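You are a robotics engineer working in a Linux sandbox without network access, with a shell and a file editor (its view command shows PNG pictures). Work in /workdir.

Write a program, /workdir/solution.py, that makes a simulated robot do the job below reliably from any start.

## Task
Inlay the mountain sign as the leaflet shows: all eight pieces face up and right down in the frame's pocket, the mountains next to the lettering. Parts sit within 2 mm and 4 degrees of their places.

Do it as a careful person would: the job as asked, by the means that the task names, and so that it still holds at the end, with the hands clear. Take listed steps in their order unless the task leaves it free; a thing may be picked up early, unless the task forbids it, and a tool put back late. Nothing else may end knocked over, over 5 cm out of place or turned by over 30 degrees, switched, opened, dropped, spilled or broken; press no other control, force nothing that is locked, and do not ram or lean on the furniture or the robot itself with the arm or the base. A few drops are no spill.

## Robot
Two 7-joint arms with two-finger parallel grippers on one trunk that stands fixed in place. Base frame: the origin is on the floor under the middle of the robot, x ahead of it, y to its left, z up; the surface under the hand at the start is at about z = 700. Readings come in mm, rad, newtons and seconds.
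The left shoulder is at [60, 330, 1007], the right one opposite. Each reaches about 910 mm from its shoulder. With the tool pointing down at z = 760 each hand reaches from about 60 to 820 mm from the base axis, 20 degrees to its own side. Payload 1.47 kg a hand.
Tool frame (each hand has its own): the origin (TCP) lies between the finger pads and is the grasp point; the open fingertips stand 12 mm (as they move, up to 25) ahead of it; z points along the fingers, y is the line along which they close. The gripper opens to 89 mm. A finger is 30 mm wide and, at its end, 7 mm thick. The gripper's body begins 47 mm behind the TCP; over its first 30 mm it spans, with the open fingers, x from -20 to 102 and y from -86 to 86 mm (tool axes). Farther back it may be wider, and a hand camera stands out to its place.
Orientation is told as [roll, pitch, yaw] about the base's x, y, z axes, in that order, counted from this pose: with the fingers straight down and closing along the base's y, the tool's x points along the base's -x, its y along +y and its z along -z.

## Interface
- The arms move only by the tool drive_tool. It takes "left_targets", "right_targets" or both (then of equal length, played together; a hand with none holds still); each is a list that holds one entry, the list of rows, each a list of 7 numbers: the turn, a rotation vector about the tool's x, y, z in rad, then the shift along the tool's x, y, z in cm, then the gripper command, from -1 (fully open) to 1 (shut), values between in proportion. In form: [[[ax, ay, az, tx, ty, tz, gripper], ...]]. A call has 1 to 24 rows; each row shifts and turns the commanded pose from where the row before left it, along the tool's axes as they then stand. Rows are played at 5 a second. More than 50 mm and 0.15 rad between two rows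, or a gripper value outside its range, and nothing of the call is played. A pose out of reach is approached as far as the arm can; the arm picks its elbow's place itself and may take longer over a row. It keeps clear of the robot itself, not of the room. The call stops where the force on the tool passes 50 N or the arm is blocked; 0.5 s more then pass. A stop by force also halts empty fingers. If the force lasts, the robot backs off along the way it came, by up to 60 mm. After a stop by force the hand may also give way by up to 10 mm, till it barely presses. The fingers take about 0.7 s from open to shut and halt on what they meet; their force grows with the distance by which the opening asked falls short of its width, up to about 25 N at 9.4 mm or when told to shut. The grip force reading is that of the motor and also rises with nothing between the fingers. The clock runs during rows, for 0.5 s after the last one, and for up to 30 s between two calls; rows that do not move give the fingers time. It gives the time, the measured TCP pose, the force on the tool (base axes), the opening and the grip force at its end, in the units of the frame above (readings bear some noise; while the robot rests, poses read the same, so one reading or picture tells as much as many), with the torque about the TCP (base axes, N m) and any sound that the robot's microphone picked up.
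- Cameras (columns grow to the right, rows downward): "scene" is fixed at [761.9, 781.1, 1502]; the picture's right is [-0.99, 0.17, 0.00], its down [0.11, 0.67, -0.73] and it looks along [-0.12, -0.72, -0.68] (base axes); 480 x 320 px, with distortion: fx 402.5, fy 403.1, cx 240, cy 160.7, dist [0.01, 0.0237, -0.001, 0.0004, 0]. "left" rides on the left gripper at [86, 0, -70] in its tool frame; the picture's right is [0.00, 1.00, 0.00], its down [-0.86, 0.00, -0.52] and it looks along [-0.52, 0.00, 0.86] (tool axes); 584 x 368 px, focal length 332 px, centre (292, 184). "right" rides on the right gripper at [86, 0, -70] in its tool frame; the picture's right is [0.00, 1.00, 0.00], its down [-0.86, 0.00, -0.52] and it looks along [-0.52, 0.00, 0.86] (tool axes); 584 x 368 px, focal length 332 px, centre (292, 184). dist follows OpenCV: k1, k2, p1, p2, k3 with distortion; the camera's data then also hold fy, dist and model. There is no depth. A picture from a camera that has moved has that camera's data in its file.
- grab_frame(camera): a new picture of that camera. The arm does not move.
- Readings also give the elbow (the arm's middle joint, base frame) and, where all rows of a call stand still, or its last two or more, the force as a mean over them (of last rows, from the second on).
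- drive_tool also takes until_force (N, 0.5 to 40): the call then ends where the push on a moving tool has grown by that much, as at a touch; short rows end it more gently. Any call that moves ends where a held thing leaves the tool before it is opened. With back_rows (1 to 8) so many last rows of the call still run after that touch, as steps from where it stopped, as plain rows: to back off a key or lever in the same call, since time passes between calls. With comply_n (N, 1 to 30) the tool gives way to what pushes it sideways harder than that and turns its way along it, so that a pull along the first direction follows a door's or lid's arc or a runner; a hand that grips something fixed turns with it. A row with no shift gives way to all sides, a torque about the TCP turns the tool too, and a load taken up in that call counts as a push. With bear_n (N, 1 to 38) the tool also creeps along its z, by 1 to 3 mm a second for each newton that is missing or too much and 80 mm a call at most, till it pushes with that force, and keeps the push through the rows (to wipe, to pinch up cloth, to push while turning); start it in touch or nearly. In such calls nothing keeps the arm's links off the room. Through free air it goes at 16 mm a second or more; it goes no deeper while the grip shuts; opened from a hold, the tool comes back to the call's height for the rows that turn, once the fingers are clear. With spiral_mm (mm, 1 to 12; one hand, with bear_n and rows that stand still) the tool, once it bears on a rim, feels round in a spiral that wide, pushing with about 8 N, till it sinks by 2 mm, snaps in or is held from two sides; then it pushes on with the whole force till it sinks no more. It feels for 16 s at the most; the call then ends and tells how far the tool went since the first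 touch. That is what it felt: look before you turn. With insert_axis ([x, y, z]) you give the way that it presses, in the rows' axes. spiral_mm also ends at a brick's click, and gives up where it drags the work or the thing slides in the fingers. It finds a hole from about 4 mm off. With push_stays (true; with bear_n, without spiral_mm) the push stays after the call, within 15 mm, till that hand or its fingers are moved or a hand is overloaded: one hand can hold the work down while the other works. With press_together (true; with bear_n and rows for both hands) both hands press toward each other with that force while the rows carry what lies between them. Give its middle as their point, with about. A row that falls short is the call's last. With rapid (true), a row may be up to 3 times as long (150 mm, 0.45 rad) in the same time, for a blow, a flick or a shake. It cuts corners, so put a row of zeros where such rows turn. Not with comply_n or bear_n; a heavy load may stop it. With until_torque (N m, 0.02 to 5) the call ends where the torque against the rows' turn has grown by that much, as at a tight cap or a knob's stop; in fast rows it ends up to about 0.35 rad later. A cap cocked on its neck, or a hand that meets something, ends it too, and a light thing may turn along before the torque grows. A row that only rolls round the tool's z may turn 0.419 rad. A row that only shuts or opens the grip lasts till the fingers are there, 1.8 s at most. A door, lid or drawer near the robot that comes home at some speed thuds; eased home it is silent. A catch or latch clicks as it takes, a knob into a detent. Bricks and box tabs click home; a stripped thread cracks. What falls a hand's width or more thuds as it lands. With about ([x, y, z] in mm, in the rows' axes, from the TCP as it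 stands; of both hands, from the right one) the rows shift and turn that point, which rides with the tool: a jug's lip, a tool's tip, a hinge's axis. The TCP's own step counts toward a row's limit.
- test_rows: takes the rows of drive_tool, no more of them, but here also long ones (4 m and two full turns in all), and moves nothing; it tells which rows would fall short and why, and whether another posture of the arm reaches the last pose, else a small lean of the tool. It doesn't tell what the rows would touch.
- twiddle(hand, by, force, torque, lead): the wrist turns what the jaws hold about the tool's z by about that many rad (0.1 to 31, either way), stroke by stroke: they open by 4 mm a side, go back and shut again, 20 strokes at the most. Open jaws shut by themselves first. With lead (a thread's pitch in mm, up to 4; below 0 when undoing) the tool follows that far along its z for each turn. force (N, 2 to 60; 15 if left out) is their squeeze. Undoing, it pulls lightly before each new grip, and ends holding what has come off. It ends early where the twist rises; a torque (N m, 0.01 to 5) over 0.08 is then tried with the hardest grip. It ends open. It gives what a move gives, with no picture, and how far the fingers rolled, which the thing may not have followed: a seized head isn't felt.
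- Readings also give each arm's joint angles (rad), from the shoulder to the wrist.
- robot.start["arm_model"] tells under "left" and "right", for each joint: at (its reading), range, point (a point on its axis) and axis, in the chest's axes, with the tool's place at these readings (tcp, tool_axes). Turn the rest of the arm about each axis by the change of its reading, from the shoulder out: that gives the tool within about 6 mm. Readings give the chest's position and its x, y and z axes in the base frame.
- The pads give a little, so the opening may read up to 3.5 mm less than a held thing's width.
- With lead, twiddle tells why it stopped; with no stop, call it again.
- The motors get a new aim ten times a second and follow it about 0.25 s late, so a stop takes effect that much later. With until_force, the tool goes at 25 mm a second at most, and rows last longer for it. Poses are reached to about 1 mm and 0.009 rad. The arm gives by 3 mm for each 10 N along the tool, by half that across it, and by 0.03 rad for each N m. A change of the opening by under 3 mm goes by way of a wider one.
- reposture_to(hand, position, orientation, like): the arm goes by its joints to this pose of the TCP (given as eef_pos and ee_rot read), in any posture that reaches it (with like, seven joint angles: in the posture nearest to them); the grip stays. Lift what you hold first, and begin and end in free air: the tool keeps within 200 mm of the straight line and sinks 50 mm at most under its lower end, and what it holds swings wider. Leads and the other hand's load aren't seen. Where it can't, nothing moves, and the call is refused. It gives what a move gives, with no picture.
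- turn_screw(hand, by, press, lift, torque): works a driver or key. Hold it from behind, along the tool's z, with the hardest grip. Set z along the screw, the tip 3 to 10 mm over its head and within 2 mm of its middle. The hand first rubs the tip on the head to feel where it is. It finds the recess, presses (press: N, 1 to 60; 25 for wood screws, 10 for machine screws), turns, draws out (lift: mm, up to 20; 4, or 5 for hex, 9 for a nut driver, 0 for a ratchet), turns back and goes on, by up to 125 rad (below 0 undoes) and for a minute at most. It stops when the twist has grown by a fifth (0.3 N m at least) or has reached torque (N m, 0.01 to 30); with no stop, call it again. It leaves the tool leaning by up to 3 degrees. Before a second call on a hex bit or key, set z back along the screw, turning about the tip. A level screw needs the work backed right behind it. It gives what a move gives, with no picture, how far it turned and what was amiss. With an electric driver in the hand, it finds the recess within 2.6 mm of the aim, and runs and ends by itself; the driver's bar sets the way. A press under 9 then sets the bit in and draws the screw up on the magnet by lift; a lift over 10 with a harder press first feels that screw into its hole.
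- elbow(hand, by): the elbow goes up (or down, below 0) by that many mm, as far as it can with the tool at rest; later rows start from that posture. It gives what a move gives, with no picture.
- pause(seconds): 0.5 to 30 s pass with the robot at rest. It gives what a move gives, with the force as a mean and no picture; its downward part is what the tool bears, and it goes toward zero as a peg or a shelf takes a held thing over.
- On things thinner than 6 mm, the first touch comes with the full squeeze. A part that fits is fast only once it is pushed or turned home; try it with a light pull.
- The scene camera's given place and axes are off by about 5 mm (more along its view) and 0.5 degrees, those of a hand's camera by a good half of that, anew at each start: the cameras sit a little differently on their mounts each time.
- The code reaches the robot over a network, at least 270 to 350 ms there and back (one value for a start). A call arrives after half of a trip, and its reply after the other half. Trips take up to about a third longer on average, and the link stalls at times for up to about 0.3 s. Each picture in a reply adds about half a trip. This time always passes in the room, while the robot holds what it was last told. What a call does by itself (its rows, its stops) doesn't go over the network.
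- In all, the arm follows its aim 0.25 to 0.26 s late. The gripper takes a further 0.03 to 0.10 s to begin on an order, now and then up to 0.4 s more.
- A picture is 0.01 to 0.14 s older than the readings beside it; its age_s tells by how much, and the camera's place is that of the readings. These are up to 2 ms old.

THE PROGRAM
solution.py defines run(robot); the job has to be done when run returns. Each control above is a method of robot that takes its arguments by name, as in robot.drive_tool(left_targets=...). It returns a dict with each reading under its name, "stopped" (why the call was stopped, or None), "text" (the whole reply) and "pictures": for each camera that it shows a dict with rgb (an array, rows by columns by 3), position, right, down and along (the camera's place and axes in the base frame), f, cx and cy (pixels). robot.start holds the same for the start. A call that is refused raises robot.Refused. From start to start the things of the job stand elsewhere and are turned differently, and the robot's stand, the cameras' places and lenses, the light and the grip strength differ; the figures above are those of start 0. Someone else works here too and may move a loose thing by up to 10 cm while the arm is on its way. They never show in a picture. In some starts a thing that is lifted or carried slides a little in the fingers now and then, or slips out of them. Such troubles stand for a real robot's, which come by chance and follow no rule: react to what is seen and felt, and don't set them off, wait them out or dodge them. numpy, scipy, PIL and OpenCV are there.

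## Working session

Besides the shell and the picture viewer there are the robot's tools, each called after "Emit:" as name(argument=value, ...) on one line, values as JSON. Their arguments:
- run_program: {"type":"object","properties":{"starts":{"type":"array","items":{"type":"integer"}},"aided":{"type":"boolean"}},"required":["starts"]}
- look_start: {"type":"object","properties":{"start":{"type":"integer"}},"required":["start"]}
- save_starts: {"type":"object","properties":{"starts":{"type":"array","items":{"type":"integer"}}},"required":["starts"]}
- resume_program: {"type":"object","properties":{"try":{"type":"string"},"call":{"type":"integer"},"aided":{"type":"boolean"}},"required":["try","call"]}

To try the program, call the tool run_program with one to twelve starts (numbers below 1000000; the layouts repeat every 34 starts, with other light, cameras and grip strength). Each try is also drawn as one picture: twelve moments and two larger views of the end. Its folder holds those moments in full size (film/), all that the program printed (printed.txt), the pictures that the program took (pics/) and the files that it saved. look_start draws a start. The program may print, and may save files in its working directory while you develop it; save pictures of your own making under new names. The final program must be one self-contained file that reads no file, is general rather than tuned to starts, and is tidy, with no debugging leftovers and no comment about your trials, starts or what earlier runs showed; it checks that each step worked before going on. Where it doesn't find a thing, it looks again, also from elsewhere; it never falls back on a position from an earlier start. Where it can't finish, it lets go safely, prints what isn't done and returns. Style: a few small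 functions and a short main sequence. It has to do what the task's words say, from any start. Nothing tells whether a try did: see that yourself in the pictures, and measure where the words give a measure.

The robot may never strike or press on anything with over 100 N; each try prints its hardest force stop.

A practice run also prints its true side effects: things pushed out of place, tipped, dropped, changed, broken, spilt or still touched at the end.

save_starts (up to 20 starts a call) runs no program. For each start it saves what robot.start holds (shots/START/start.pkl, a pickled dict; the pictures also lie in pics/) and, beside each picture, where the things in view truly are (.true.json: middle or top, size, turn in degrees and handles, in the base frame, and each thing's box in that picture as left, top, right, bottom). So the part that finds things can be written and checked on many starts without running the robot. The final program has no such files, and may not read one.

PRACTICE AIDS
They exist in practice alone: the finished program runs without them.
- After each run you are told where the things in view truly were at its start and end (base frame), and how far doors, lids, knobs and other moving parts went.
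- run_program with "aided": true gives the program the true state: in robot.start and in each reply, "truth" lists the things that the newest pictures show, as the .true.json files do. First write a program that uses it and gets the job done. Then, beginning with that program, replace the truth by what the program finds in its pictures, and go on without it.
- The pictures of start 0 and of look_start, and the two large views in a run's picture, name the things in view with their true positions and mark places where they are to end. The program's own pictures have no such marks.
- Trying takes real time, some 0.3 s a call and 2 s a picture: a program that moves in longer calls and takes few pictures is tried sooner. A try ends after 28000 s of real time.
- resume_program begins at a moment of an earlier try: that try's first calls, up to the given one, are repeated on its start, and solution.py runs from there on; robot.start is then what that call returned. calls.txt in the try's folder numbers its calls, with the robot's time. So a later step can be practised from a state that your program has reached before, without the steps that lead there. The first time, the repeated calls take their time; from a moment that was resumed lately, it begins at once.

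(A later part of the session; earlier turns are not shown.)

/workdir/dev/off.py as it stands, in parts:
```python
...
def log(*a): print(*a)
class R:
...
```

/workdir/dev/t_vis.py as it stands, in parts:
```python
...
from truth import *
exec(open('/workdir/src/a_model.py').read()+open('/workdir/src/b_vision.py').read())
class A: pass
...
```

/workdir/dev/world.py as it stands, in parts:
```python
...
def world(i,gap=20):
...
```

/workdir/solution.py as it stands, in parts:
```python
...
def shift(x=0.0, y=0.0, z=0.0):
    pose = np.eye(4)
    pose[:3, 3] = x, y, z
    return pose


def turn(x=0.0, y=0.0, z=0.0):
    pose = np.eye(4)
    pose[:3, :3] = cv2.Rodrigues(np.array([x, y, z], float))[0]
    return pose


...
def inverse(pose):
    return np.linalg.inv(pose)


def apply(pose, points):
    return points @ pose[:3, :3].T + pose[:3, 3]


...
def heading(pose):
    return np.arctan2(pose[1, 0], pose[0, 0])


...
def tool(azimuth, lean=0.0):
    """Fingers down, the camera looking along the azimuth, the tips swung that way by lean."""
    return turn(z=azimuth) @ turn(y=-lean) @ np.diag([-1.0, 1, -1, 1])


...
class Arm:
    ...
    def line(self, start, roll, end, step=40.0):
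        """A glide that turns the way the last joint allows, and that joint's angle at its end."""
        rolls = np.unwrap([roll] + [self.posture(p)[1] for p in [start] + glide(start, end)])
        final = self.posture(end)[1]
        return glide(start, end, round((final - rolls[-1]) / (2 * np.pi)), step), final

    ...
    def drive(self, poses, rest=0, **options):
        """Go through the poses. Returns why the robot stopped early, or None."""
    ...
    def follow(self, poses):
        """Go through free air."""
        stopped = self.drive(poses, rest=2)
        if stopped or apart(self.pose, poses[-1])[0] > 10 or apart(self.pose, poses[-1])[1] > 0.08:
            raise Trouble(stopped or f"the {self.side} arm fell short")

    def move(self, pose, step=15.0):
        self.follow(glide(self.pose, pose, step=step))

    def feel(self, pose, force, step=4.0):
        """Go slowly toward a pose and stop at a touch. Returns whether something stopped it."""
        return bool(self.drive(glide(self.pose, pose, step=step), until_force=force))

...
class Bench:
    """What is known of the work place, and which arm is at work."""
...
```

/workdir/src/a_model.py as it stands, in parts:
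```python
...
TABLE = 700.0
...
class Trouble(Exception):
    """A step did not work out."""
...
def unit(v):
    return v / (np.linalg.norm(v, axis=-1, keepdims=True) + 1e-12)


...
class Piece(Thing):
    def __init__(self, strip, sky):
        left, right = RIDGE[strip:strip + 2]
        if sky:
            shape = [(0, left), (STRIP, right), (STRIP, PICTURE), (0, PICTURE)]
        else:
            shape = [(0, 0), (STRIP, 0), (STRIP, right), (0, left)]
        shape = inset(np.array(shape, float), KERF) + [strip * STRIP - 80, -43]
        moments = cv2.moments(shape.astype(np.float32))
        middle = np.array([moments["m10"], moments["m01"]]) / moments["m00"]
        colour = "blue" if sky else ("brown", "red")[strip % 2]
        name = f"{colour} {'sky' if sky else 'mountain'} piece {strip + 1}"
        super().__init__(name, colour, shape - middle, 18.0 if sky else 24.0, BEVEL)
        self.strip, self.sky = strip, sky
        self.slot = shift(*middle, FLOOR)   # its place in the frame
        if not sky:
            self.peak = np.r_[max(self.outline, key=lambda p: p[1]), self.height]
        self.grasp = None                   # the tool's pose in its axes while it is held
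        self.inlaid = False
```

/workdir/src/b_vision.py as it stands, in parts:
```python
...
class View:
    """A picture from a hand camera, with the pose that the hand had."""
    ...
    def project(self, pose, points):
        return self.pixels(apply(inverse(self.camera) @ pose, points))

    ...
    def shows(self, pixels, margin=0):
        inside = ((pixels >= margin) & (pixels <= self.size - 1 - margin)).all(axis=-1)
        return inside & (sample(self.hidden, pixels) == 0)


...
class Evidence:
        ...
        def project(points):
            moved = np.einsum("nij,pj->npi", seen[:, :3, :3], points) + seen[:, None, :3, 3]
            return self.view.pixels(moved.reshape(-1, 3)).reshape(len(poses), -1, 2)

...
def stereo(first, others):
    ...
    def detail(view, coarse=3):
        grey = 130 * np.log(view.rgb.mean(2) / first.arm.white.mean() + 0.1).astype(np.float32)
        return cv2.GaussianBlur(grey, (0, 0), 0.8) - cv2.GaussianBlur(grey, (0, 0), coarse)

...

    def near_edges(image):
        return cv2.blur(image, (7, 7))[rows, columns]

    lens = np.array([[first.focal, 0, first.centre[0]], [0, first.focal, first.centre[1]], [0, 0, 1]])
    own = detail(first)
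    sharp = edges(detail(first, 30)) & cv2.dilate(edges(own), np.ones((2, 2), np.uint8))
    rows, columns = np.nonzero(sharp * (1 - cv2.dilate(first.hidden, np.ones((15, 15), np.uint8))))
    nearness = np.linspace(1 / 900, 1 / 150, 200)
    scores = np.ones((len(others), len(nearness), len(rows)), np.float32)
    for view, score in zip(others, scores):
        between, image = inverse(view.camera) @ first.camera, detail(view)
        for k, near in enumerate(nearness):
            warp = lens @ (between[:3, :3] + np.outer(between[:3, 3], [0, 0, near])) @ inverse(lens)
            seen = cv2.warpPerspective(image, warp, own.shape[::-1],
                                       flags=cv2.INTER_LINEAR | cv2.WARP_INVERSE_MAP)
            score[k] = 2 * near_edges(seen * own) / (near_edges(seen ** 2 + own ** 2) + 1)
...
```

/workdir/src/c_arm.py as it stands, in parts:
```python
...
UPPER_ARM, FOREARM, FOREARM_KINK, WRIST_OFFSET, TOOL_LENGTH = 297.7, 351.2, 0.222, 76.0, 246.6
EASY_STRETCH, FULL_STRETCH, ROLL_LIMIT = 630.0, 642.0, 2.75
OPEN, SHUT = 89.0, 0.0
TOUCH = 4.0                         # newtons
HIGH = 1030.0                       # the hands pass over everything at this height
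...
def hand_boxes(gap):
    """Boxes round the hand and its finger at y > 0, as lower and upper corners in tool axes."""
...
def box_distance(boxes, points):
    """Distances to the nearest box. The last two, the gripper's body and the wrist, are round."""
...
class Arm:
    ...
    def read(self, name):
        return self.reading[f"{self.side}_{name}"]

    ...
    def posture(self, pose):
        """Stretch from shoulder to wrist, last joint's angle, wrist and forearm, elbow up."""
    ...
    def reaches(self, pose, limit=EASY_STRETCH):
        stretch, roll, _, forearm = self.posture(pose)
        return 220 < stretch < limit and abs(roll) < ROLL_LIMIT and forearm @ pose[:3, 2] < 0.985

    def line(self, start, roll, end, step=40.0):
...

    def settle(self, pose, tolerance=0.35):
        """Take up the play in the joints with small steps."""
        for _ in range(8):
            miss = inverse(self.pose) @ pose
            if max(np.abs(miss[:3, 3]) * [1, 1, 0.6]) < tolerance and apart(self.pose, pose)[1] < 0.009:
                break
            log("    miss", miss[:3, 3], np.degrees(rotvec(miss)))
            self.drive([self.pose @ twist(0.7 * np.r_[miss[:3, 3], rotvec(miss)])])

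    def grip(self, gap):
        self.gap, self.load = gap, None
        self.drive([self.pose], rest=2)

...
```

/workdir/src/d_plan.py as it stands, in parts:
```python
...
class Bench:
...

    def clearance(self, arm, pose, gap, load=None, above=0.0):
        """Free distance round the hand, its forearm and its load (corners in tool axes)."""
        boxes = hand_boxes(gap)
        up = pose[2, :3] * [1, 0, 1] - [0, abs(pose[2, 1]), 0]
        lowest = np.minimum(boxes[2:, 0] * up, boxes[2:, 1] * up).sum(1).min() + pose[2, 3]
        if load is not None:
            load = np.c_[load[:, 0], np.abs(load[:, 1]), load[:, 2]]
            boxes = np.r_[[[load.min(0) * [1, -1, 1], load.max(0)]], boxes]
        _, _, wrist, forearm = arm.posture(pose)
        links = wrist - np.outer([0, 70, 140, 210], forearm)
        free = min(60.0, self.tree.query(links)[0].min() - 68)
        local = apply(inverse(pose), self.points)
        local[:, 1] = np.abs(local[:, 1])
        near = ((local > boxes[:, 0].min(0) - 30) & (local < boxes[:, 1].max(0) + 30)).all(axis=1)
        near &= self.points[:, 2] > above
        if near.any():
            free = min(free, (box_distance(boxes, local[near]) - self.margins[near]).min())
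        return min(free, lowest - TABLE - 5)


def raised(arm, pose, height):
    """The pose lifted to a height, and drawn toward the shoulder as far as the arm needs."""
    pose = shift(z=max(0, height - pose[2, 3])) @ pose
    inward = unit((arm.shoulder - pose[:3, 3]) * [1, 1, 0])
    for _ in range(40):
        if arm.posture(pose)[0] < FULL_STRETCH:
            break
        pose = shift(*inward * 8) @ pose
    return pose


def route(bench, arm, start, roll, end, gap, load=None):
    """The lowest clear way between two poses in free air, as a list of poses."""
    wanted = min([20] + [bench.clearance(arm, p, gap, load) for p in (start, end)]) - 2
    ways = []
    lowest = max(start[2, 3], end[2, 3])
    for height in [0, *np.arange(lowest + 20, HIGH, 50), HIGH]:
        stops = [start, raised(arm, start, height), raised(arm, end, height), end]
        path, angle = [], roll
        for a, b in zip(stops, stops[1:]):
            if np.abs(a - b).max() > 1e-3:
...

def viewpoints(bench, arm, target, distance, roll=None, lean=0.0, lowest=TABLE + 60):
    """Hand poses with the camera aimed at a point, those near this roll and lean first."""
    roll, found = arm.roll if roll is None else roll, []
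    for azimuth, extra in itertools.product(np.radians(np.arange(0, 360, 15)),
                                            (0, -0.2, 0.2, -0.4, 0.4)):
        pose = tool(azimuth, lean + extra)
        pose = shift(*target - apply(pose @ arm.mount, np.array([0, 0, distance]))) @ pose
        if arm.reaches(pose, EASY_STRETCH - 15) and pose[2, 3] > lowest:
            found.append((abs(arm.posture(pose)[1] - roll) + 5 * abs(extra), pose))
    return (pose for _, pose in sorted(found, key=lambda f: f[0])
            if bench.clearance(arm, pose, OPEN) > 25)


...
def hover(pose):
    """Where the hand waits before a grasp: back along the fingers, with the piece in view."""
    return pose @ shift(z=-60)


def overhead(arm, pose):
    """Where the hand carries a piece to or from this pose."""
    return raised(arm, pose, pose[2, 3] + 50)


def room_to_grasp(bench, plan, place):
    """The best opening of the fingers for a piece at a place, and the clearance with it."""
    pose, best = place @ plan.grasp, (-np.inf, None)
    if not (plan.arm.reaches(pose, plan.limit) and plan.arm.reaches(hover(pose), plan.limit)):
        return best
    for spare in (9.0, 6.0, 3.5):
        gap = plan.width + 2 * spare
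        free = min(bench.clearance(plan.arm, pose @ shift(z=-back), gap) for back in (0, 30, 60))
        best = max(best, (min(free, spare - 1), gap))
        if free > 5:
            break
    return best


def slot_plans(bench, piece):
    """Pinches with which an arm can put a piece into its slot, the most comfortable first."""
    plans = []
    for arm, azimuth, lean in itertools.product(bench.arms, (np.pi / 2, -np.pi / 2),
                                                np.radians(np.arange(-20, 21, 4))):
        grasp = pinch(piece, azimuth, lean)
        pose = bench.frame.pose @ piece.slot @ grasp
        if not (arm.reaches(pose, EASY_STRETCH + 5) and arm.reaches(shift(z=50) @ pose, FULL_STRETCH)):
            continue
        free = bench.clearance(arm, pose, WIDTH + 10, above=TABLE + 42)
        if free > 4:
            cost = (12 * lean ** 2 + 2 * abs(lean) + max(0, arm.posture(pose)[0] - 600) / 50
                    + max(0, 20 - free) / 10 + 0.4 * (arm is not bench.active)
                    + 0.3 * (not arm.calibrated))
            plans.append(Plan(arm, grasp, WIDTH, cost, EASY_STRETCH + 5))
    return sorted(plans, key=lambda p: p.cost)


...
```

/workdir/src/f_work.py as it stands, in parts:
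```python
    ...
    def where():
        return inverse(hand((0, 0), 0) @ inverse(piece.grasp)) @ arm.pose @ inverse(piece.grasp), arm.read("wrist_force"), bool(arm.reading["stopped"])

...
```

Emit:
run_program(starts=[0])

```text
start 0: the program ran to its end; ended at 100 s after 96 calls; force stops 0; side effects: none; picture: runs/010_start0/film.png
truly, at the start (base frame, mm): maple sign frame middle [589.0, -118.0, 710.0], turned -121.0 degrees; brown mountain piece middle [486.0, -264.0, 712.0], turned 119.0 degrees; blue sky piece middle [370.0, -93.0, 709.0], turned -105.0 degrees; red mountain piece middle [585.0, 115.0, 712.0], turned -136.0 degrees; blue sky piece middle [648.0, 180.0, 709.0], turned -112.0 degrees; brown mountain piece middle [425.0, -29.0, 712.0], turned -149.0 degrees; blue sky piece middle [654.0, 36.0, 709.0], turned -126.0 degrees; red mountain piece middle [782.0, -72.0, 712.0], turned -137.0 degrees; blue sky piece middle [490.0, 20.0, 709.0], turned -143.0 degrees; cast cap lifter middle [745.0, 147.0, 711.0], turned -121.0 degrees
truly, at the end (base frame, mm): maple sign frame middle [589.0, -118.0, 710.0], turned -121.0 degrees; brown mountain piece middle [486.0, -264.0, 712.0], turned 119.0 degrees; blue sky piece middle [370.0, -93.0, 709.0], turned -105.0 degrees; red mountain piece middle [585.0, 115.0, 712.0], turned -136.0 degrees; blue sky piece middle [648.0, 180.0, 709.0], turned -112.0 degrees; brown mountain piece middle [425.0, -29.0, 712.0], turned -149.0 degrees; blue sky piece middle [654.0, 36.0, 709.0], turned -126.0 degrees; red mountain piece middle [782.0, -72.0, 712.0], turned -137.0 degrees; blue sky piece middle [490.0, 20.0, 709.0], turned -143.0 degrees; cast cap lifter middle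 [745.0, 147.0, 711.0], turned -121.0 degrees; cast cap lifter middle [837.0, 210.0, 711.0], turned -133.0 degrees; leaflet middle [974.0, 112.0, 833.0], turned -138.0 degrees
2 [3.4  0.38 0.8 ] [ 0.   -0.02  8.  ] [ 2 -5  0  9  3 -5 14]
rz+2 [3.4  0.38 0.8 ] [ 0.   -0.02  8.  ] [ 2 -5  0  9  3 -5 14]
rz+2 [3.4  0.38 0.8 ] [ 0.   -0.03 17.  ] [ 4 -7 -1  9  5 -7 21]
rz+2 [3.4  0.38 0.8 ] [ 0.   -0.03 17.  ] [ 4 -7 -1  9  5 -7 21]
rz+2 [3.4  0.38 0.8 ] [ 0.   -0.03 17.  ] [ 4 -7 -1  9  5 -7 21]
rz-2 [3.4  0.38 0.8 ] [ 0.   -0.03 17.  ] [ 4 -7 -1  9  5 -7 21]
rz-2 [3.4  0.38 0.8 ] [ 0.   -0.03 17.  ] [ 4 -7 -1  9  5 -7 21]
rz-2 [3.4  0.38 0.8 ] [ 0.   -0.03 17.  ] [ 4 -7 -1  9  5 -7 21]
rz-2 [3.4  0.38 0.8 ] [ 0.   -0.03 17.  ] [ 4 -7 -1  9  5 -7 21]
rz-2 [3.4  0.38 0.8 ] [ 0.   -0.02  8.  ] [ 2 -5 -1  9  3 -5 14]
rz-2 [3.4  0.38 0.8 ] [ 0.   -0.02  8.  ] [ 2 -5 -1  9  3 -5 14]
rz-2 [3.4  0.38 0.8 ] [ 0.   -0.02  8.  ] [ 2 -5 -1  9  3 -5 14]
rz-2 [3.4  0.38 0.8 ] [ 0.   -0.02  8.  ] [ 2 -5 -1  9  3 -5 14]
rz-2 [3.4  0.38 0.8 ] [ 0. -0.  0.] [ 0 -5  0  9  2 -5  5]
rz-2 [3.4  0.38 0.8 ] [ 0. -0.  0.] [ 2 -5  0  9  2 -5  5]
z+1 [3.4  0.38 0.8 ] [ 0. -0.  0.] [ 2 -5  0  9  2 -5  5]
z+1 [3.43 0.24 2.8 ] [ 0. -0.  0.] [ 2 -4 -1 10  0 -9  7]
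z+1 [3.47 0.1  4.  ] [ 0. -0.  0.] [  2  -2  -3  12  -2 -12   7]
z+1 [3.52 0.18 3.9 ] [ 0. -0.  0.] [  2  -2  -3  12  -2 -12   7]
z+1 [3.33 0.06 5.  ] [ 0. -0.  0.] [  4   0  -5  12  -4 -14   7]
z+1 [2.95 0.4  6.8 ] [ 0. -0.  0.] [  6   3  -7  14  -5 -18   8]
z+1 [2.99 0.26 8.1 ] [ 0. -0.  0.] [  6   3  -8  16  -7 -19  10]
z+1 [3.07 0.21 8.1 ] [ 0. -0.  0.] [  6   3  -8  16  -7 -19  10]
z+1 [3.09 0.43 9.1 ] [ 0. -0.  0.] [  6   5 -10  16  -7 -21  10]
z+1 [ 3.14  0.52 10.2 ] [ 0. -0.  0.] [  7   7 -12  17  -9 -25  10]
z+1 [ 3.04  0.34 12.1 ] [ 0. -0.  0.] [  9   9 -14  19 -12 -28  12]
z+1 [ 3.04  0.34 11.9 ] [ 0. -0.  0.] [  9   9 -14  19 -11 -28  12]
z-1 [ 3.04  0.34 11.9 ] [ 0. -0.  0.] [  9   9 -14  19 -11 -28  12]
z-1 [ 3.01  0.48 10.6 ] [ 0. -0.  0.] [  7   7 -12  17 -11 -25  12]
z-1 [2.95 0.4  9.6 ] [ 0. -0.  0.] [  7   7 -12  17  -9 -23  10]
z-1 [2.95 0.4  8.5 ] [ 0. -0.  0.] [  7   5 -10  16  -7 -21   8]
z-1 [2.95 0.4  7.6 ] [ 0. -0.  0.] [  6   3 -10  14  -5 -19   8]
z-1 [2.87 0.46 6.4 ] [ 0. -0.  0.] [  6   2  -8  14  -4 -18   7]
z-1 [2.82 0.37 5.5 ] [ 0. -0.  0.] [  6   0  -7  12  -2 -16   7]
z-1 [3.74 0.16 4.4 ] [ 0. -0.  0.] [  4  -4  -5  16   0 -14   7]
z-1 [2.82 0.38 3.3 ] [ 0. -0.  0.] [  4  -4  -5  10   0 -11   5]
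z-1 [3.18 0.39 2.4 ] [ 0. -0.  0.] [ 4 -4 -3 10  2 -9  3]
z-1 [2.93 0.19 1.3 ] [ 0. -0.  0.] [ 4 -5 -3  9  3 -7  3]
z-1 [2.76 0.3  0.3 ] [ 0. -0.  0.] [ 2 -7 -1  7  5 -5  1]
```

```bash
cd /workdir && head -60 runs/010_start0/printed.txt
```

```text
zero [ 0.03 -0.14 -0.  ] [ 0. -0.  0.] [0 0 0 0 0 0 0]
zero [-0.02 -0.22 -0.  ] [ 0. -0.  0.] [0 0 0 0 0 0 0]
zero [ 0.03 -0.14 -0.  ] [ 0. -0.  0.] [0 0 0 0 0 0 0]
y+.2 [-0.02 -0.22 -0.  ] [ 0. -0.  0.] [0 0 0 0 0 0 0]
y+.2 [-0.02 -0.22 -0.  ] [ 0. -0.  0.] [0 0 0 0 0 0 0]
y+.2 [0.42 0.68 0.9 ] [ 0. -0.  0.] [ 4  3 -1 -2 -2  0  1]
y+.2 [0.56 0.71 0.8 ] [ 0. -0.  0.] [ 4  2 -1 -2 -2  0  1]
y+.2 [0.56 0.71 0.8 ] [ 0. -0.  0.] [ 4  2 -1 -2 -2  0  1]
y+.2 [-0.17  1.63  0.7 ] [0. 2. 0.] [ 7  5 -3 -7 -4  1  1]
y+.2 [0.02 1.75 0.4 ] [ 0. -0.  0.] [ 7  5 -3 -7 -2  1  1]
y+.2 [0.02 1.75 0.4 ] [ 0. -0.  0.] [ 6  5 -3 -7 -2  1  1]
y+.2 [0.02 1.75 0.4 ] [ 0. -0.  0.] [ 6  5 -3 -7 -2  1  1]
y+.2 [0.02 1.75 0.4 ] [ 0. -0.  0.] [ 6  5 -3 -7 -2  1  1]
y+.2 [0.43 2.43 0.6 ] [ 0. -0.  0.] [  9   7  -3 -10  -4   3   3]
y+.2 [0.43 2.43 0.6 ] [ 0. -0.  0.] [ 9  7 -3 -9 -4  3  3]
y+.2 [0.43 2.43 0.6 ] [ 0. -0.  0.] [ 9  7 -3 -9 -4  3  3]
y+.2 [0.43 2.43 0.6 ] [ 0. -0.  0.] [ 9  7 -3 -9 -4  3  3]
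y+.2 [0.43 2.43 0.6 ] [ 0. -0.  0.] [ 9  7 -3 -9 -4  3  3]
y+.2 [-0.18  3.16  0.61] [ 0. -0.  0.] [ 13   9  -5 -14  -4   5   3]
y-.2 [-0.12  3.24  0.31] [ 0. -0.  0.] [ 13   9  -5 -14  -4   5   3]
y-.2 [-0.12  3.24  0.31] [ 0. -0.  0.] [ 13   9  -5 -14  -4   5   3]
y-.2 [-0.12  3.24  0.31] [ 0. -0.  0.] [ 13   9  -5 -14  -4   5   3]
y-.2 [-0.35  2.68  0.31] [ 0. -0.  0.] [ 11   7  -5 -12  -4   3   1]
y-.2 [-0.25  2.85  0.51] [ 0. -0.  0.] [ 11   7  -5 -12  -4   3   1]
y-.2 [-0.25  2.85  0.41] [ 0. -0.  0.] [ 11   7  -5 -12  -4   3   1]
y-.2 [0.4  1.98 0.6 ] [ 0. -0.  0.] [ 7  3 -3 -7 -2  1  1]
y-.2 [0.28 2.17 0.9 ] [ 0. -0.  0.] [ 9  5 -3 -9 -2  1  1]
y-.2 [0.28 2.17 0.8 ] [ 0. -0.  0.] [ 9  5 -3 -9 -2  1  1]
y-.2 [0.28 2.17 0.8 ] [ 0. -0.  0.] [ 9  5 -3 -9 -2  1  1]
y-.2 [-0.26  1.1   0.6 ] [ 0. -0.  0.] [ 6  3 -3 -5 -2  0  0]
y-.2 [-0.35  1.15  0.6 ] [ 0. -0.  0.] [ 6  3 -3 -5 -2  0  0]
y-.2 [-0.35  1.15  0.6 ] [ 0. -0.  0.] [ 6  3 -3 -5 -2  0  0]
y-.2 [ 0.7 -0.2  0.9] [ 0. -0.  0.] [ 0  0 -1  2  0 -2  0]
y-.2 [0.24 0.2  0.7 ] [ 0. -0.  0.] [ 2  2 -1 -2 -2 -2  0]
y-.2 [0.24 0.2  0.7 ] [ 0. -0.  0.] [ 2  2 -1  0 -2 -2  0]
x+.2 [0.24 0.2  0.7 ] [ 0. -0.  0.] [ 2  2 -1  0 -2 -2  0]
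x+.2 [0.24 0.2  0.7 ] [ 0. -0.  0.] [ 2  2 -1  0 -2 -2  0]
x+.2 [0.24 0.2  0.7 ] [ 0. -0.  0.] [ 2  2 -1  0 -2 -2  0]
x+.2 [0.24 0.2  0.7 ] [ 0. -0.  0.] [ 2  2 -1  0 -2 -2  0]
x+.2 [1.1  0.26 0.3 ] [ 0. -0.  0.] [ 0 -2  0  3  0 -2  1]
x+.2 [1.24 0.3  0.7 ] [ 0. -0.  0.] [ 2 -2 -1  3  0 -4  1]
x+.2 [1.24 0.3  0.6 ] [ 0. -0.  0.] [ 2 -2 -1  3  0 -4  1]
x+.2 [1.24 0.3  0.7 ] [ 0. -0.  0.] [ 2 -2 -1  3  0 -4  1]
x+.2 [1.24 0.3  0.6 ] [ 0. -0.  0.] [ 2 -2 -1  3  0 -4  1]
x+.2 [2.39 0.64 0.9 ] [0. 2. 0.] [ 2 -2  0  5  0 -4  3]
x+.2 [ 2.23 -0.19  0.5 ] [ 0. -0.  0.] [-1 -4  0  7  2 -5  3]
x+.2 [ 2.14 -0.14  0.5 ] [ 0. -0.  0.] [ 0 -4  0  7  2 -5  3]
x+.2 [ 2.23 -0.19  0.5 ] [ 0. -0.  0.] [ 0 -4  0  7  2 -5  3]
x+.2 [3.35 0.29 1.  ] [0. 2. 0.] [ 0 -5  0  9  2 -5  5]
x+.2 [3.4  0.38 0.8 ] [ 0. -0.  0.] [ 0 -5  0  9  2 -5  5]
x+.2 [3.4  0.38 0.8 ] [ 0. -0.  0.] [ 0 -5  0  9  2 -5  5]
rz+2 [3.4  0.38 0.8 ] [ 0. -0.  0.] [ 0 -5  0  9  2 -5  5]
rz+2 [3.4  0.38 0.8 ] [ 0. -0.  0.] [ 0 -5  0  9  2 -5  5]
rz+2 [3.4  0.38 0.9 ] [ 0.   -0.02  8.  ] [ 2 -5 -1  9  3 -5 14]
rz+2 [3.4  0.38 0.8 ] [ 0.   -0.02  8.  ] [ 2 -5  0  9  3 -5 14]
rz+2 [3.4  0.38 0.8 ] [ 0.   -0.02  8.  ] [ 2 -5  0  9  3 -5 14]
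rz+2 [3.4  0.38 0.8 ] [ 0.   -0.02  8.  ] [ 2 -5  0  9  3 -5 14]
rz+2 [3.4  0.38 0.8 ] [ 0.   -0.02  8.  ] [ 2 -5  0  9  3 -5 14]
rz+2 [3.4  0.38 0.8 ] [ 0.   -0.03 17.  ] [ 4 -7 -1  9  5 -7 21]
rz+2 [3.4  0.38 0.8 ] [ 0.   -0.03 17.  ] [ 4 -7 -1  9  5 -7 21]
```

```bash
cd /workdir && cat > dev/main_q.py <<'E'
def run(robot):
    np.set_printoptions(precision=2,suppress=True,linewidth=200)
    b=Bench(robot); a=b.arms[1]; rng=np.random.default_rng(1)
    a.follow(a.line(a.pose,a.roll,shift(590,-100,880)@tool(-0.55))[0])
    pt=np.array([0,0,40.]); q=np.radians(.5)
    def miss(T): return apply(T,pt)-apply(a.pose,pt),round(np.degrees(heading(T@inverse(a.pose))),2)
    for k in range(14):
        T=shift(*np.array([570,-100,860])+rng.normal(size=3)*[30,30,3])@tool(-.7+rng.normal()*.2,rng.normal()*.1*(k%2))
        a.move(shift(z=8)@T); a.feel(T,4,step=3)
        out=[miss(T)]
        for _ in range(3):
            now=a.pose
            yaw=np.round(0.85*heading(T@inverse(now))/q)*q
            new=turn(z=yaw)@now; new[:3,3]=now[:3,3]
            step=np.round((apply(T,pt)-apply(new,pt))*[.85,.85,.5])
            if not step.any() and not yaw: break
            a.drive([shift(*step)@new]); out.append(miss(T))
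        a.feel(shift(z=-2)@a.pose,4,step=1); m=miss(shift(z=-2)@T)
        a.feel(shift(z=-3)@a.pose,4,step=1)
        print(*out,'| down',m,miss(shift(z=-5)@T))
E
cat src/[a-d]_*.py dev/main_q.py > solution.py
```

```text
(no output)
```

Emit:
run_program(starts=[0])

```text
start 0: the program ran to its end; ended at 123 s after 70 calls; force stops 0; side effects: none; picture: runs/011_start0/film.png
truly, at the start (base frame, mm): maple sign frame middle [589.0, -118.0, 710.0], turned -121.0 degrees; brown mountain piece middle [486.0, -264.0, 712.0], turned 119.0 degrees; blue sky piece middle [370.0, -93.0, 709.0], turned -105.0 degrees; red mountain piece middle [585.0, 115.0, 712.0], turned -136.0 degrees; blue sky piece middle [648.0, 180.0, 709.0], turned -112.0 degrees; brown mountain piece middle [425.0, -29.0, 712.0], turned -149.0 degrees; blue sky piece middle [654.0, 36.0, 709.0], turned -126.0 degrees; red mountain piece middle [782.0, -72.0, 712.0], turned -137.0 degrees; blue sky piece middle [490.0, 20.0, 709.0], turned -143.0 degrees; cast cap lifter middle [745.0, 147.0, 711.0], turned -121.0 degrees
truly, at the end (base frame, mm): maple sign frame middle [589.0, -118.0, 710.0], turned -121.0 degrees; brown mountain piece middle [486.0, -264.0, 712.0], turned 119.0 degrees; blue sky piece middle [370.0, -93.0, 709.0], turned -105.0 degrees; red mountain piece middle [585.0, 115.0, 712.0], turned -136.0 degrees; blue sky piece middle [648.0, 180.0, 709.0], turned -112.0 degrees; brown mountain piece middle [425.0, -29.0, 712.0], turned -149.0 degrees; blue sky piece middle [654.0, 36.0, 709.0], turned -126.0 degrees; red mountain piece middle [782.0, -72.0, 712.0], turned -137.0 degrees; blue sky piece middle [490.0, 20.0, 709.0],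 turned -143.0 degrees; cast cap lifter middle [745.0, 147.0, 711.0], turned -121.0 degrees; cast cap lifter middle [837.0, 210.0, 711.0], turned -133.0 degrees
oat64(0.17)) | down (array([ 0.65,  0.58, -0.15]), np.float64(0.17)) (array([0.35, 0.58, 0.05]), np.float64(0.17))
(array([-0.76,  0.5 ,  0.19]), np.float64(0.02)) (array([0.24, 0.5 , 0.19]), np.float64(0.02)) | down (array([0.44, 0.3 , 0.29]), np.float64(0.02)) (array([ 0.14,  0.2 , -0.31]), np.float64(0.02))
(array([ 0.13, -0.47, -0.28]), np.float64(0.04)) | down (array([-0.01, -0.22, -0.38]), np.float64(0.04)) (array([ 0.39, -0.02,  0.02]), np.float64(0.04))
(array([ 0.53, -0.55,  1.08]), np.float64(0.13)) (array([-0.61, -0.42, -0.42]), np.float64(0.14)) (array([ 1.09, -0.52, -0.12]), np.float64(0.14)) (array([-0.11, -0.62, -0.22]), np.float64(0.14)) | down (array([-0.07, -0.35,  0.18]), np.float64(0.13)) (array([-0.01, -0.22, -1.02]), np.float64(0.14))
(array([-0.28, -0.17, -0.57]), np.float64(-0.18)) | down (array([-0.18, -0.17, -0.47]), np.float64(-0.18)) (array([ 0.02, -0.37,  0.03]), np.float64(-0.18))
(array([ 0.57, -0.66, -0.53]), np.float64(0.2)) (array([ 0.47,  0.14, -0.53]), np.float64(0.2)) | down (array([ 0.17,  0.74, -0.13]), np.float64(0.2)) (array([ 0.07,  0.54, -0.83]), np.float64(0.2))
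(array([ 0.18, -0.06, -0.25]), np.float64(0.03)) | down (array([-0.12, -0.46, -0.25]), np.float64(0.03)) (array([-0.42, -0.46, -0.65]), np.float64(0.03))
(array([-0.17, -0.66, -0.12]), np.float64(-0.17)) (array([-0.38,  0.55, -0.32]), np.float64(-0.17)) | down (array([-0.17,  0.34, -0.02]), np.float64(-0.17)) (array([-0.27,  0.64,  0.08]), np.float64(-0.17))
(array([ 0.99,  0.14, -0.82]), np.float64(0.19)) (array([-0.01,  0.44,  0.18]), np.float64(0.19)) | down (array([ 0.09,  0.04, -0.72]), np.float64(0.19)) (array([-0.41,  0.24,  0.08]), np.float64(0.19))
(array([-0.22,  0.18, -0.11]), np.float64(-0.07)) | down (array([ 0.75,  0.05, -0.31]), np.float64(-0.07)) (array([ 0.48, -0.02, -0.91]), np.float64(-0.07))
(array([0.63, 0.26, 0.34]), np.float64(-0.22)) (array([-0.77,  0.36, -0.06]), np.float64(-0.1)) (array([0.43, 0.26, 0.24]), np.float64(-0.1)) | down (array([0.33, 0.16, 0.04]), np.float64(-0.22)) (array([ 0.03, -0.54,  0.04]), np.float64(-0.1))
(array([-0.36,  0.27,  0.25]), np.float64(0.03)) | down (array([-0.46,  0.47,  0.25]), np.float64(0.03)) (array([-0.86,  0.27, -0.35]), np.float64(0.03))
(array([-0.72,  0.33, -0.62]), np.float64(-0.09)) (array([ 1.11,  0.16, -0.42]), np.float64(-0.09)) (array([-0.12,  0.43, -0.82]), np.float64(-0.09)) | down (array([ 0.31,  0.36, -0.22]), np.float64(-0.09)) (array([-0.29, -0.34, -0.12]), np.float64(-0.09))
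```

```bash
cd /workdir && sed 's/array//g; s/np.float64//g' runs/011_start0/printed.txt
```

```text
(([-0.51, -0.88, -0.21]), (0.25)) (([-0.34,  0.2 , -0.21]), (0.25)) | down (([-0.41,  0.02, -0.01]), (0.25)) (([-0.51,  0.52,  0.29]), (0.25))
(([-0.66, -0.13,  0.75]), (-0.35)) (([ 0.55, -0.22,  0.55]), (0.17)) | down (([ 0.65,  0.58, -0.15]), (0.17)) (([0.35, 0.58, 0.05]), (0.17))
(([-0.76,  0.5 ,  0.19]), (0.02)) (([0.24, 0.5 , 0.19]), (0.02)) | down (([0.44, 0.3 , 0.29]), (0.02)) (([ 0.14,  0.2 , -0.31]), (0.02))
(([ 0.13, -0.47, -0.28]), (0.04)) | down (([-0.01, -0.22, -0.38]), (0.04)) (([ 0.39, -0.02,  0.02]), (0.04))
(([ 0.53, -0.55,  1.08]), (0.13)) (([-0.61, -0.42, -0.42]), (0.14)) (([ 1.09, -0.52, -0.12]), (0.14)) (([-0.11, -0.62, -0.22]), (0.14)) | down (([-0.07, -0.35,  0.18]), (0.13)) (([-0.01, -0.22, -1.02]), (0.14))
(([-0.28, -0.17, -0.57]), (-0.18)) | down (([-0.18, -0.17, -0.47]), (-0.18)) (([ 0.02, -0.37,  0.03]), (-0.18))
(([ 0.57, -0.66, -0.53]), (0.2)) (([ 0.47,  0.14, -0.53]), (0.2)) | down (([ 0.17,  0.74, -0.13]), (0.2)) (([ 0.07,  0.54, -0.83]), (0.2))
(([ 0.18, -0.06, -0.25]), (0.03)) | down (([-0.12, -0.46, -0.25]), (0.03)) (([-0.42, -0.46, -0.65]), (0.03))
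(([-0.17, -0.66, -0.12]), (-0.17)) (([-0.38,  0.55, -0.32]), (-0.17)) | down (([-0.17,  0.34, -0.02]), (-0.17)) (([-0.27,  0.64,  0.08]), (-0.17))
(([ 0.99,  0.14, -0.82]), (0.19)) (([-0.01,  0.44,  0.18]), (0.19)) | down (([ 0.09,  0.04, -0.72]), (0.19)) (([-0.41,  0.24,  0.08]), (0.19))
(([-0.22,  0.18, -0.11]), (-0.07)) | down (([ 0.75,  0.05, -0.31]), (-0.07)) (([ 0.48, -0.02, -0.91]), (-0.07))
(([0.63, 0.26, 0.34]), (-0.22)) (([-0.77,  0.36, -0.06]), (-0.1)) (([0.43, 0.26, 0.24]), (-0.1)) | down (([0.33, 0.16, 0.04]), (-0.22)) (([ 0.03, -0.54,  0.04]), (-0.1))
(([-0.36,  0.27,  0.25]), (0.03)) | down (([-0.46,  0.47,  0.25]), (0.03)) (([-0.86,  0.27, -0.35]), (0.03))
(([-0.72,  0.33, -0.62]), (-0.09)) (([ 1.11,  0.16, -0.42]), (-0.09)) (([-0.12,  0.43, -0.82]), (-0.09)) | down (([ 0.31,  0.36, -0.22]), (-0.09)) (([-0.29, -0.34, -0.12]), (-0.09))
```

```bash
cd /workdir && cp -r src dev/src_009 && python3 - <<'E'
p='src/b_vision.py'; s=open(p).read()
s=s.replace("grey = 130 * np.log(view.rgb.mean(2) / first.arm.white.mean() + 0.1).astype(np.float32)","grey = 330 * np.sqrt(view.rgb.mean(2) / float(first.arm.white.mean()))")
s=s.replace("nearness = np.linspace(1 / 900, 1 / 150, 200)","nearness = np.linspace(1 / 900, 1 / 170, 240)")
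open(p,'w').write(s)

p='src/c_arm.py'; s=open(p).read()
s=s.replace('''        return 220 < stretch < limit and abs(roll) < ROLL_LIMIT and forearm @ pose[:3, 2] < 0.985
''','''        parts = apply(pose, np.array([(0, 0, 0), (100, 0, -80), (0, 0, -TOOL_LENGTH)]))
        return (260 < stretch < limit and abs(roll) < ROLL_LIMIT and forearm @ pose[:3, 2] < 0.985
                and parts[:, 0].min() > self.shoulder[0] + 140)
''')
a=s.index('    def settle('); b=s.index('    def grip(')
s=s[:a]+'''    def settle(self, pose):
        """Bring what is under the fingertips as near as the arm's whole steps allow."""
        below = np.array([0, 0, 35.0])
        for _ in range(3):
            now = self.pose
            yaw = YAW_STEP * np.round(0.85 * heading(pose @ inverse(now)) / YAW_STEP)
            now[:3, :3] = turn(z=yaw)[:3, :3] @ now[:3, :3]
            step = np.round((apply(pose, below) - apply(now, below)) * [0.85, 0.85, 0.5])
            if not (yaw or step.any()):
                break
            self.drive([shift(*step) @ now])

'''+s[b:]
s=s.replace("TOUCH = 4.0 ","YAW_STEP = np.radians(0.5)          # the arm takes its aim in such steps, and in whole mm\nTOUCH = 4.0 ")
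open(p,'w').write(s)

p='src/d_plan.py'; s=open(p).read()
a=s.index('    def clearance('); b=s.index('def viewpoints(')
s=s[:a]+'''    def clearance(self, arm, pose, gap, load=None, above=0.0):
        """Free distance round the hand, its forearm and its load (points in tool axes)."""
        boxes = hand_boxes(gap)
        up = pose[2, :3] * [1, 0, 1] - [0, abs(pose[2, 1]), 0]
        lowest = np.minimum(boxes[2:, 0] * up, boxes[2:, 1] * up).sum(1).min() + pose[2, 3]
        _, _, wrist, forearm = arm.posture(pose)
        links = wrist - np.outer([0, 70, 140, 210], forearm)
        free = min(30.0, lowest - TABLE - 5, self.tree.query(links, distance_upper_bound=99)[0].min() - 68)
        if load is not None:
            free = min(free, self.tree.query(apply(pose, load), distance_upper_bound=40)[0].min() - 3)
        local = apply(inverse(pose), self.points)
        local[:, 1] = np.abs(local[:, 1])
        near = ((local > boxes[:, 0].min(0) - 30) & (local < boxes[:, 1].max(0) + 30)).all(axis=1)
        near &= self.points[:, 2] > above
        if near.any():
            free = min(free, (box_distance(boxes, local[near]) - self.margins[near]).min())
        return free


def raised(arm, pose, height):
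    """The pose lifted to a height, and drawn toward the shoulder as far as the arm needs."""
    pose = shift(z=max(0, height - pose[2, 3])) @ pose
    inward = unit((arm.shoulder - pose[:3, 3]) * [1, 1, 0])
    for _ in range(40):
        if arm.posture(pose)[0] < FULL_STRETCH:
            break
        pose = shift(*inward * 8) @ pose
    return pose


def detours(arm, start, end):
    """Lists of stops between two poses: straight, then ever higher and farther drawn back."""
    yield [start, end]
    for height in [*np.arange(max(start[2, 3], end[2, 3]), HIGH, 35), HIGH]:
        for back in ((0, 0), (70, 0), (0, 70), (140, 0), (0, 140), (140, 140)):
            stops = [pose @ shift(z=-by) for pose, by in zip((start, end), back)]
            if max(pose[2, 3] for pose in stops) <= height + 70:
                yield [start, *(raised(arm, pose, height) for pose in stops), end]


def route(bench, arm, start, roll, end, gap, load=None):
    """The lowest clear way between two poses in free air, as a list of poses."""
    wanted = min([18] + [bench.clearance(arm, p, gap, load) for p in (start, end)]) - 2
    best = min(wanted, 2) - 1, None
    for stops in detours(arm, start, end):
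        path, angle, free = [], roll, wanted
        for a, b in zip(stops, stops[1:]):
            if np.abs(a - b).max() > 1e-3:
                leg, angle = arm.line(a, angle, b, step=40.0 if load is None else 30.0)
                path += leg
        for pose in path:
            if free > best[0]:
                free = min(free, bench.clearance(arm, pose, gap, load))
        if free == wanted:
            return path or [end]
        best = max(best, (free, path), key=lambda way: way[0])
    if best[1] is None:
        raise Trouble("no clear way")
    return best[1]


def sidesteps(arm, pose):
    """Three poses a little apart, for seeing in depth."""
    right, down = (pose @ arm.mount)[:3, :2].T
    outward = pose[:3, 3] - arm.shoulder
    return [shift(*65 * step) @ pose
            for step in (np.zeros(3), down * np.sign(down[2]), right * -np.sign(right @ outward))]


def stations(bench, view, count=5):
    """High poses of a hand from which the space round the frame is best seen, taken together."""
    arm, view, middle = view.arm, copy.copy(view), bench.frame.pose[:3, 3]
    space = np.mgrid[-330:331:55, -330:331:55, 0:261:130].reshape(3, -1).T
    space = space[np.hypot(*space[:, :2].T) < 340] + middle
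    poses, merits = [], []
    for x, y, azimuth, lean in itertools.product(range(-300, 1, 100), range(-200, 201, 100),
                                                 np.arange(12) * np.pi / 6, (-0.3, 0.1, 0.5)):
        steps = sidesteps(arm, shift(middle[0] + x, middle[1] + y, HIGH) @ tool(azimuth, lean))
        if not all(arm.reaches(pose, EASY_STRETCH - 30) for pose in steps):
            continue
        sight = space - (steps[0] @ arm.mount)[:3, 3]
        distance = np.linalg.norm(sight, axis=1)
        merit = np.minimum(1, 450 / distance) * (distance > 220)
        merit *= np.where(space[:, 2] > middle[2], 1, -2 * sight[:, 2] / distance)
        for view.hand in steps:
            merit *= view.shows(view.project(np.eye(4), space), 12)
        poses.append(steps[0])
        merits.append(merit)
    chosen = []
    for _ in range(count):
        covered = np.max([np.zeros(len(space))] + [merits[k] for k in chosen], axis=0)
        chosen.append(np.maximum(merits, covered).sum(1).argmax())
    return sorted((poses[k] for k in chosen), key=lambda pose: arm.posture(pose)[1] * -np.sign(arm.roll))


'''+s[b:]
a=s.index('def overhead('); b=s.index('def slot_plans(')
s=s[:a]+'''def overhead(arm, pose):
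    """Where the hand comes down from to reach this pose over the frame."""
    return raised(arm, pose, pose[2, 3] + 50)


def room_to_grasp(bench, plan, place):
    """The best opening of the fingers for a piece at a place, and the clearance with it."""
    pose, best = place @ plan.grasp, (-np.inf, None)
    if not (plan.arm.reaches(pose, plan.limit) and plan.arm.reaches(hover(pose), plan.limit)):
        return best
    for spare in (9.0, 6.0, 3.5):
        gap = min(OPEN, plan.width + 2 * spare)
        free = (gap - plan.width) / 2 - 1
        for back in (0, 30, 60):
            if free > max(best[0], 0):
                free = min(free, bench.clearance(plan.arm, pose @ shift(z=-back), gap))
        best = max(best, (free, gap))
        if not -7 < free < 5:
            break
    return best


'''+s[b:]
open(p,'w').write(s)

p='src/a_model.py'; s=open(p).read()
s=s.replace('''        self.grasp = None  ''','''        self.shell = np.r_[self.skin, self.face * [1, 1, 0]][::2]
        self.grasp = None  ''')
open(p,'w').write(s)
E
rm dev/cloud17.npy
cat > dev/t5.py <<'E'
exec(open('/workdir/dev/world.py').read())
for i in (0,17,1,5,23,8,10,21):
    b=world(i); arm=b.active
    view=View(arm,R(i).start['pictures'][arm.side])
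    t=time.time(); S=stations(b,view); print(i,arm.side,round(time.time()-t,1))
    hi=b.others[(b.others[:,2]>730)&(np.hypot(*(b.others[:,:2]-b.frame.pose[:2,3]).T)<360)]
    cnt=np.zeros(len(hi)); pc=np.zeros(8)
    for p in S:
        ok=np.ones(len(hi),bool)
        for view.hand in sidesteps(arm,p): ok&=view.shows(view.project(np.eye(4),hi),8)&(apply(inverse(view.camera),hi)[:,2]>170)
        view.hand=p
        cnt+=ok; pc+=[view.shows(view.project(q.pose,q.corners),8).all() for q in b.pieces]
        print('   ',p[:3,3],round(np.degrees(np.arctan2(-p[1,0],-p[0,0]))),p[:3,2],np.round(arm.posture(p)[:2],1))
    print('  cover',[(cnt>k).mean().round(2) for k in range(3)],pc, 'missing', apply(inverse(b.L),hi[cnt==0])[::max(1,(cnt==0).sum()//4)].round().tolist())
E
python3 dev/t5.py
```

```text
0 right 0.4
    [ 589. -218. 1030.] -60 [-0.15  0.26 -0.96] [560.9  -2. ]
    [ 589. -118. 1030.] -60 [ 0.24 -0.42 -0.88] [548.   -1.4]
    [ 389.   82. 1030.] -30 [ 0.42 -0.24 -0.88] [510.9  -1.4]
    [ 489.  -18. 1030.] 180 [ 0.3  -0.   -0.96] [467.7   0.8]
    [ 589. -318. 1030.] 120 [-0.24  0.42 -0.88] [584.9   0.9]
  cover [np.float64(0.95), np.float64(0.58), np.float64(0.27)] [3. 3. 2. 2. 2. 2. 2. 2.] missing [[26.0, 89.0, 162.0], [54.0, 92.0, 203.0], [38.0, 123.0, 177.0], [71.0, 113.0, 236.0]]
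17 right 0.3
    [ 647. -212. 1030.] -90 [ 0.    0.3  -0.96] [574.1  -1.5]
    [ 347.   88. 1030.] -30 [ 0.42 -0.24 -0.88] [502.4  -1.3]
    [ 447. -112. 1030.] -60 [ 0.24 -0.42 -0.88] [459.1  -1.2]
    [ 547.   88. 1030.] -90 [ 0.    0.3  -0.96] [577.5  -1. ]
    [ 647. -312. 1030.] 90 [ 0.    0.48 -0.88] [576.2   1.3]
  cover [np.float64(0.96), np.float64(0.8), np.float64(0.46)] [3. 3. 3. 3. 4. 3. 3. 3.] missing [[57.0, 48.0, 216.0], [58.0, 73.0, 221.0], [71.0, 89.0, 237.0], [71.0, 106.0, 237.0]]
1 right 0.3
    [ 629. -347. 1030.] -30 [ 0.09 -0.05 -1.  ] [539.7  -2.6]
    [ 329.  -47. 1030.] -60 [ 0.24 -0.42 -0.88] [448.9  -1. ]
    [ 529. -247. 1030.] 180 [ 0.3  -0.   -0.96] [407.7   0.2]
    [ 629. -347. 1030.] 90 [ 0.    0.48 -0.88] [567.7   1.3]
    [ 429. -447. 1030.] 30 [ 0.42  0.24 -0.88] [335.1   1.9]
  cover [np.float64(1.0), np.float64(0.78), np.float64(0.45)] [2. 3. 4. 4. 2. 2. 3. 3.] missing []
5 right 0.3
    [ 514.   -8. 1030.] 0 [ 0.48  0.   -0.88] [451.4  -2.2]
    [ 414.   92. 1030.] -30 [-0.26  0.15 -0.96] [559.7  -1.9]
    [ 614. -108. 1030.] -90 [ 0.    0.3  -0.96] [559.2  -1.4]
    [ 414.   -8. 1030.] -60 [ 0.24 -0.42 -0.88] [512.1  -1.1]
    [ 414. -208. 1030.] 60 [ 0.24  0.42 -0.88] [315.   2.]
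  cover [np.float64(1.0), np.float64(0.69), np.float64(0.3)] [3. 1. 2. 2. 2. 2. 2. 2.] missing []
23 right 0.3
    [ 574. -190. 1030.] -60 [-0.15  0.26 -0.96] [550.  -2.]
    [ 474.  110. 1030.] 0 [ 0.48  0.   -0.88] [510.2  -2. ]
    [ 374.  110. 1030.] -30 [ 0.42 -0.24 -0.88] [528.5  -1.3]
    [ 474.   10. 1030.] 180 [ 0.3  -0.   -0.96] [475.1   0.9]
    [ 574. -290. 1030.] 120 [-0.24  0.42 -0.88] [567.8   0.9]
  cover [np.float64(0.92), np.float64(0.72), np.float64(0.2)] [3. 2. 2. 4. 2. 3. 3. 2.] missing [[29.0, -520.0, 153.0], [32.0, -501.0, 194.0], [37.0, -492.0, 202.0], [28.0, -464.0, 203.0], [50.0, -455.0, 215.0]]
8 left 0.3
    [ 536.  285. 1030.] -30 [ 0.42 -0.24 -0.88] [371.5  -2.4]
    [ 436.  485. 1030.] -30 [ 0.42 -0.24 -0.88] [358.1  -1.8]
    [ 536.  285. 1030.] 180 [ 0.3  -0.   -0.96] [408.4  -0.1]
    [ 336.   85. 1030.] 60 [ 0.24  0.42 -0.88] [424.   1.]
    [ 636.   85. 1030.] 90 [-0.   -0.3  -0.96] [583.5   1.3]
  cover [np.float64(0.99), np.float64(0.79), np.float64(0.47)] [4. 2. 3. 2. 4. 2. 3. 2.] missing [[57.0, 43.0, 211.0], [62.0, 43.0, 210.0], [79.0, 44.0, 244.0], [86.0, 45.0, 258.0], [86.0, 60.0, 265.0]]
10 left 0.3
    [ 562.  328. 1030.] -30 [ 0.42 -0.24 -0.88] [397.3  -2.3]
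    [ 562.  328. 1030.] 180 [ 0.3  -0.   -0.96] [427.5  -0. ]
    [ 662.  128. 1030.] 90 [-0.   -0.3  -0.96] [596.8   1.4]
    [ 362.  128. 1030.] 30 [ 0.42  0.24 -0.88] [348.    1.6]
    [ 462.  328. 1030.] 60 [ 0.24  0.42 -0.88] [369.1   1.7]
  cover [np.float64(1.0), np.float64(0.93), np.float64(0.31)] [4. 2. 2. 2. 3. 3. 3. 2.] missing []
21 left 0.2
    [ 454.  184. 1030.] -90 [ 0.    0.3  -0.96] [462.9  -2.1]
    [ 354.  484. 1030.] -60 [ 0.24 -0.42 -0.88] [371.8  -1.2]
    [ 354.   84. 1030.] 90 [ 0.    0.48 -0.88] [480.1   0.7]
    [ 454.  384. 1030.] 90 [-0.   -0.3  -0.96] [430.7   1.9]
    [ 454.  284. 1030.] 30 [ 0.42  0.24 -0.88] [324.2   2.1]
  cover [np.float64(0.98), np.float64(0.6), np.float64(0.33)] [2. 2. 3. 2. 2. 1. 2. 3.] missing [[65.0, 64.0, 230.0], [85.0, 62.0, 265.0], [71.0, 94.0, 236.0], [72.0, 111.0, 240.0], [89.0, 133.0, 266.0]]
```

```bash
cd /workdir && python3 - <<'E'
p='src/d_plan.py'; s=open(p).read()
s=s.replace("def stations(bench, view, count=5):","def stations(bench, view, count=6):")
s=s.replace("range(-300, 1, 100), range(-200, 201, 100),","range(-400, 1, 100), range(-300, 301, 100),").replace("(-0.3, 0.1, 0.5)):","(-0.3, 0.1, 0.45, 0.75)):")
s=s.replace("merit *= np.where(space[:, 2] > middle[2], 1, -2 * sight[:, 2] / distance)","merit *= np.where(space[:, 2] > middle[2], 1, -1.5 * sight[:, 2] / distance)")
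s=s.replace("0:261:130]","0:281:140]")
open(p,'w').write(s)
E
python3 dev/t5.py | grep -v '^    '
```

```text
0 right 0.7
  cover [np.float64(0.95), np.float64(0.8), np.float64(0.57)] [4. 4. 2. 2. 2. 4. 3. 2.] missing [[25.0, 80.0, 161.0], [42.0, 101.0, 188.0], [58.0, 102.0, 213.0], [25.0, 152.0, 154.0], [90.0, 126.0, 265.0]]
17 right 0.8
  cover [np.float64(1.0), np.float64(0.92), np.float64(0.65)] [2. 3. 3. 4. 3. 3. 3. 3.] missing []
1 right 0.8
  cover [np.float64(1.0), np.float64(0.87), np.float64(0.74)] [3. 3. 2. 3. 1. 3. 3. 2.] missing []
5 right 0.7
  cover [np.float64(1.0), np.float64(0.87), np.float64(0.73)] [3. 3. 2. 4. 2. 4. 3. 2.] missing []
23 right 0.7
  cover [np.float64(0.82), np.float64(0.6), np.float64(0.21)] [2. 3. 3. 2. 2. 3. 3. 4.] missing [[34.0, -525.0, 90.0], [20.0, -503.0, 165.0], [28.0, -487.0, 185.0], [52.0, -485.0, 206.0]]
8 left 0.9
  cover [np.float64(1.0), np.float64(1.0), np.float64(0.61)] [3. 3. 3. 4. 3. 3. 3. 2.] missing []
10 left 0.9
  cover [np.float64(1.0), np.float64(1.0), np.float64(0.57)] [2. 2. 3. 3. 2. 3. 3. 3.] missing []
21 left 0.7
  cover [np.float64(1.0), np.float64(0.79), np.float64(0.39)] [3. 2. 3. 2. 4. 1. 2. 2.] missing []
```

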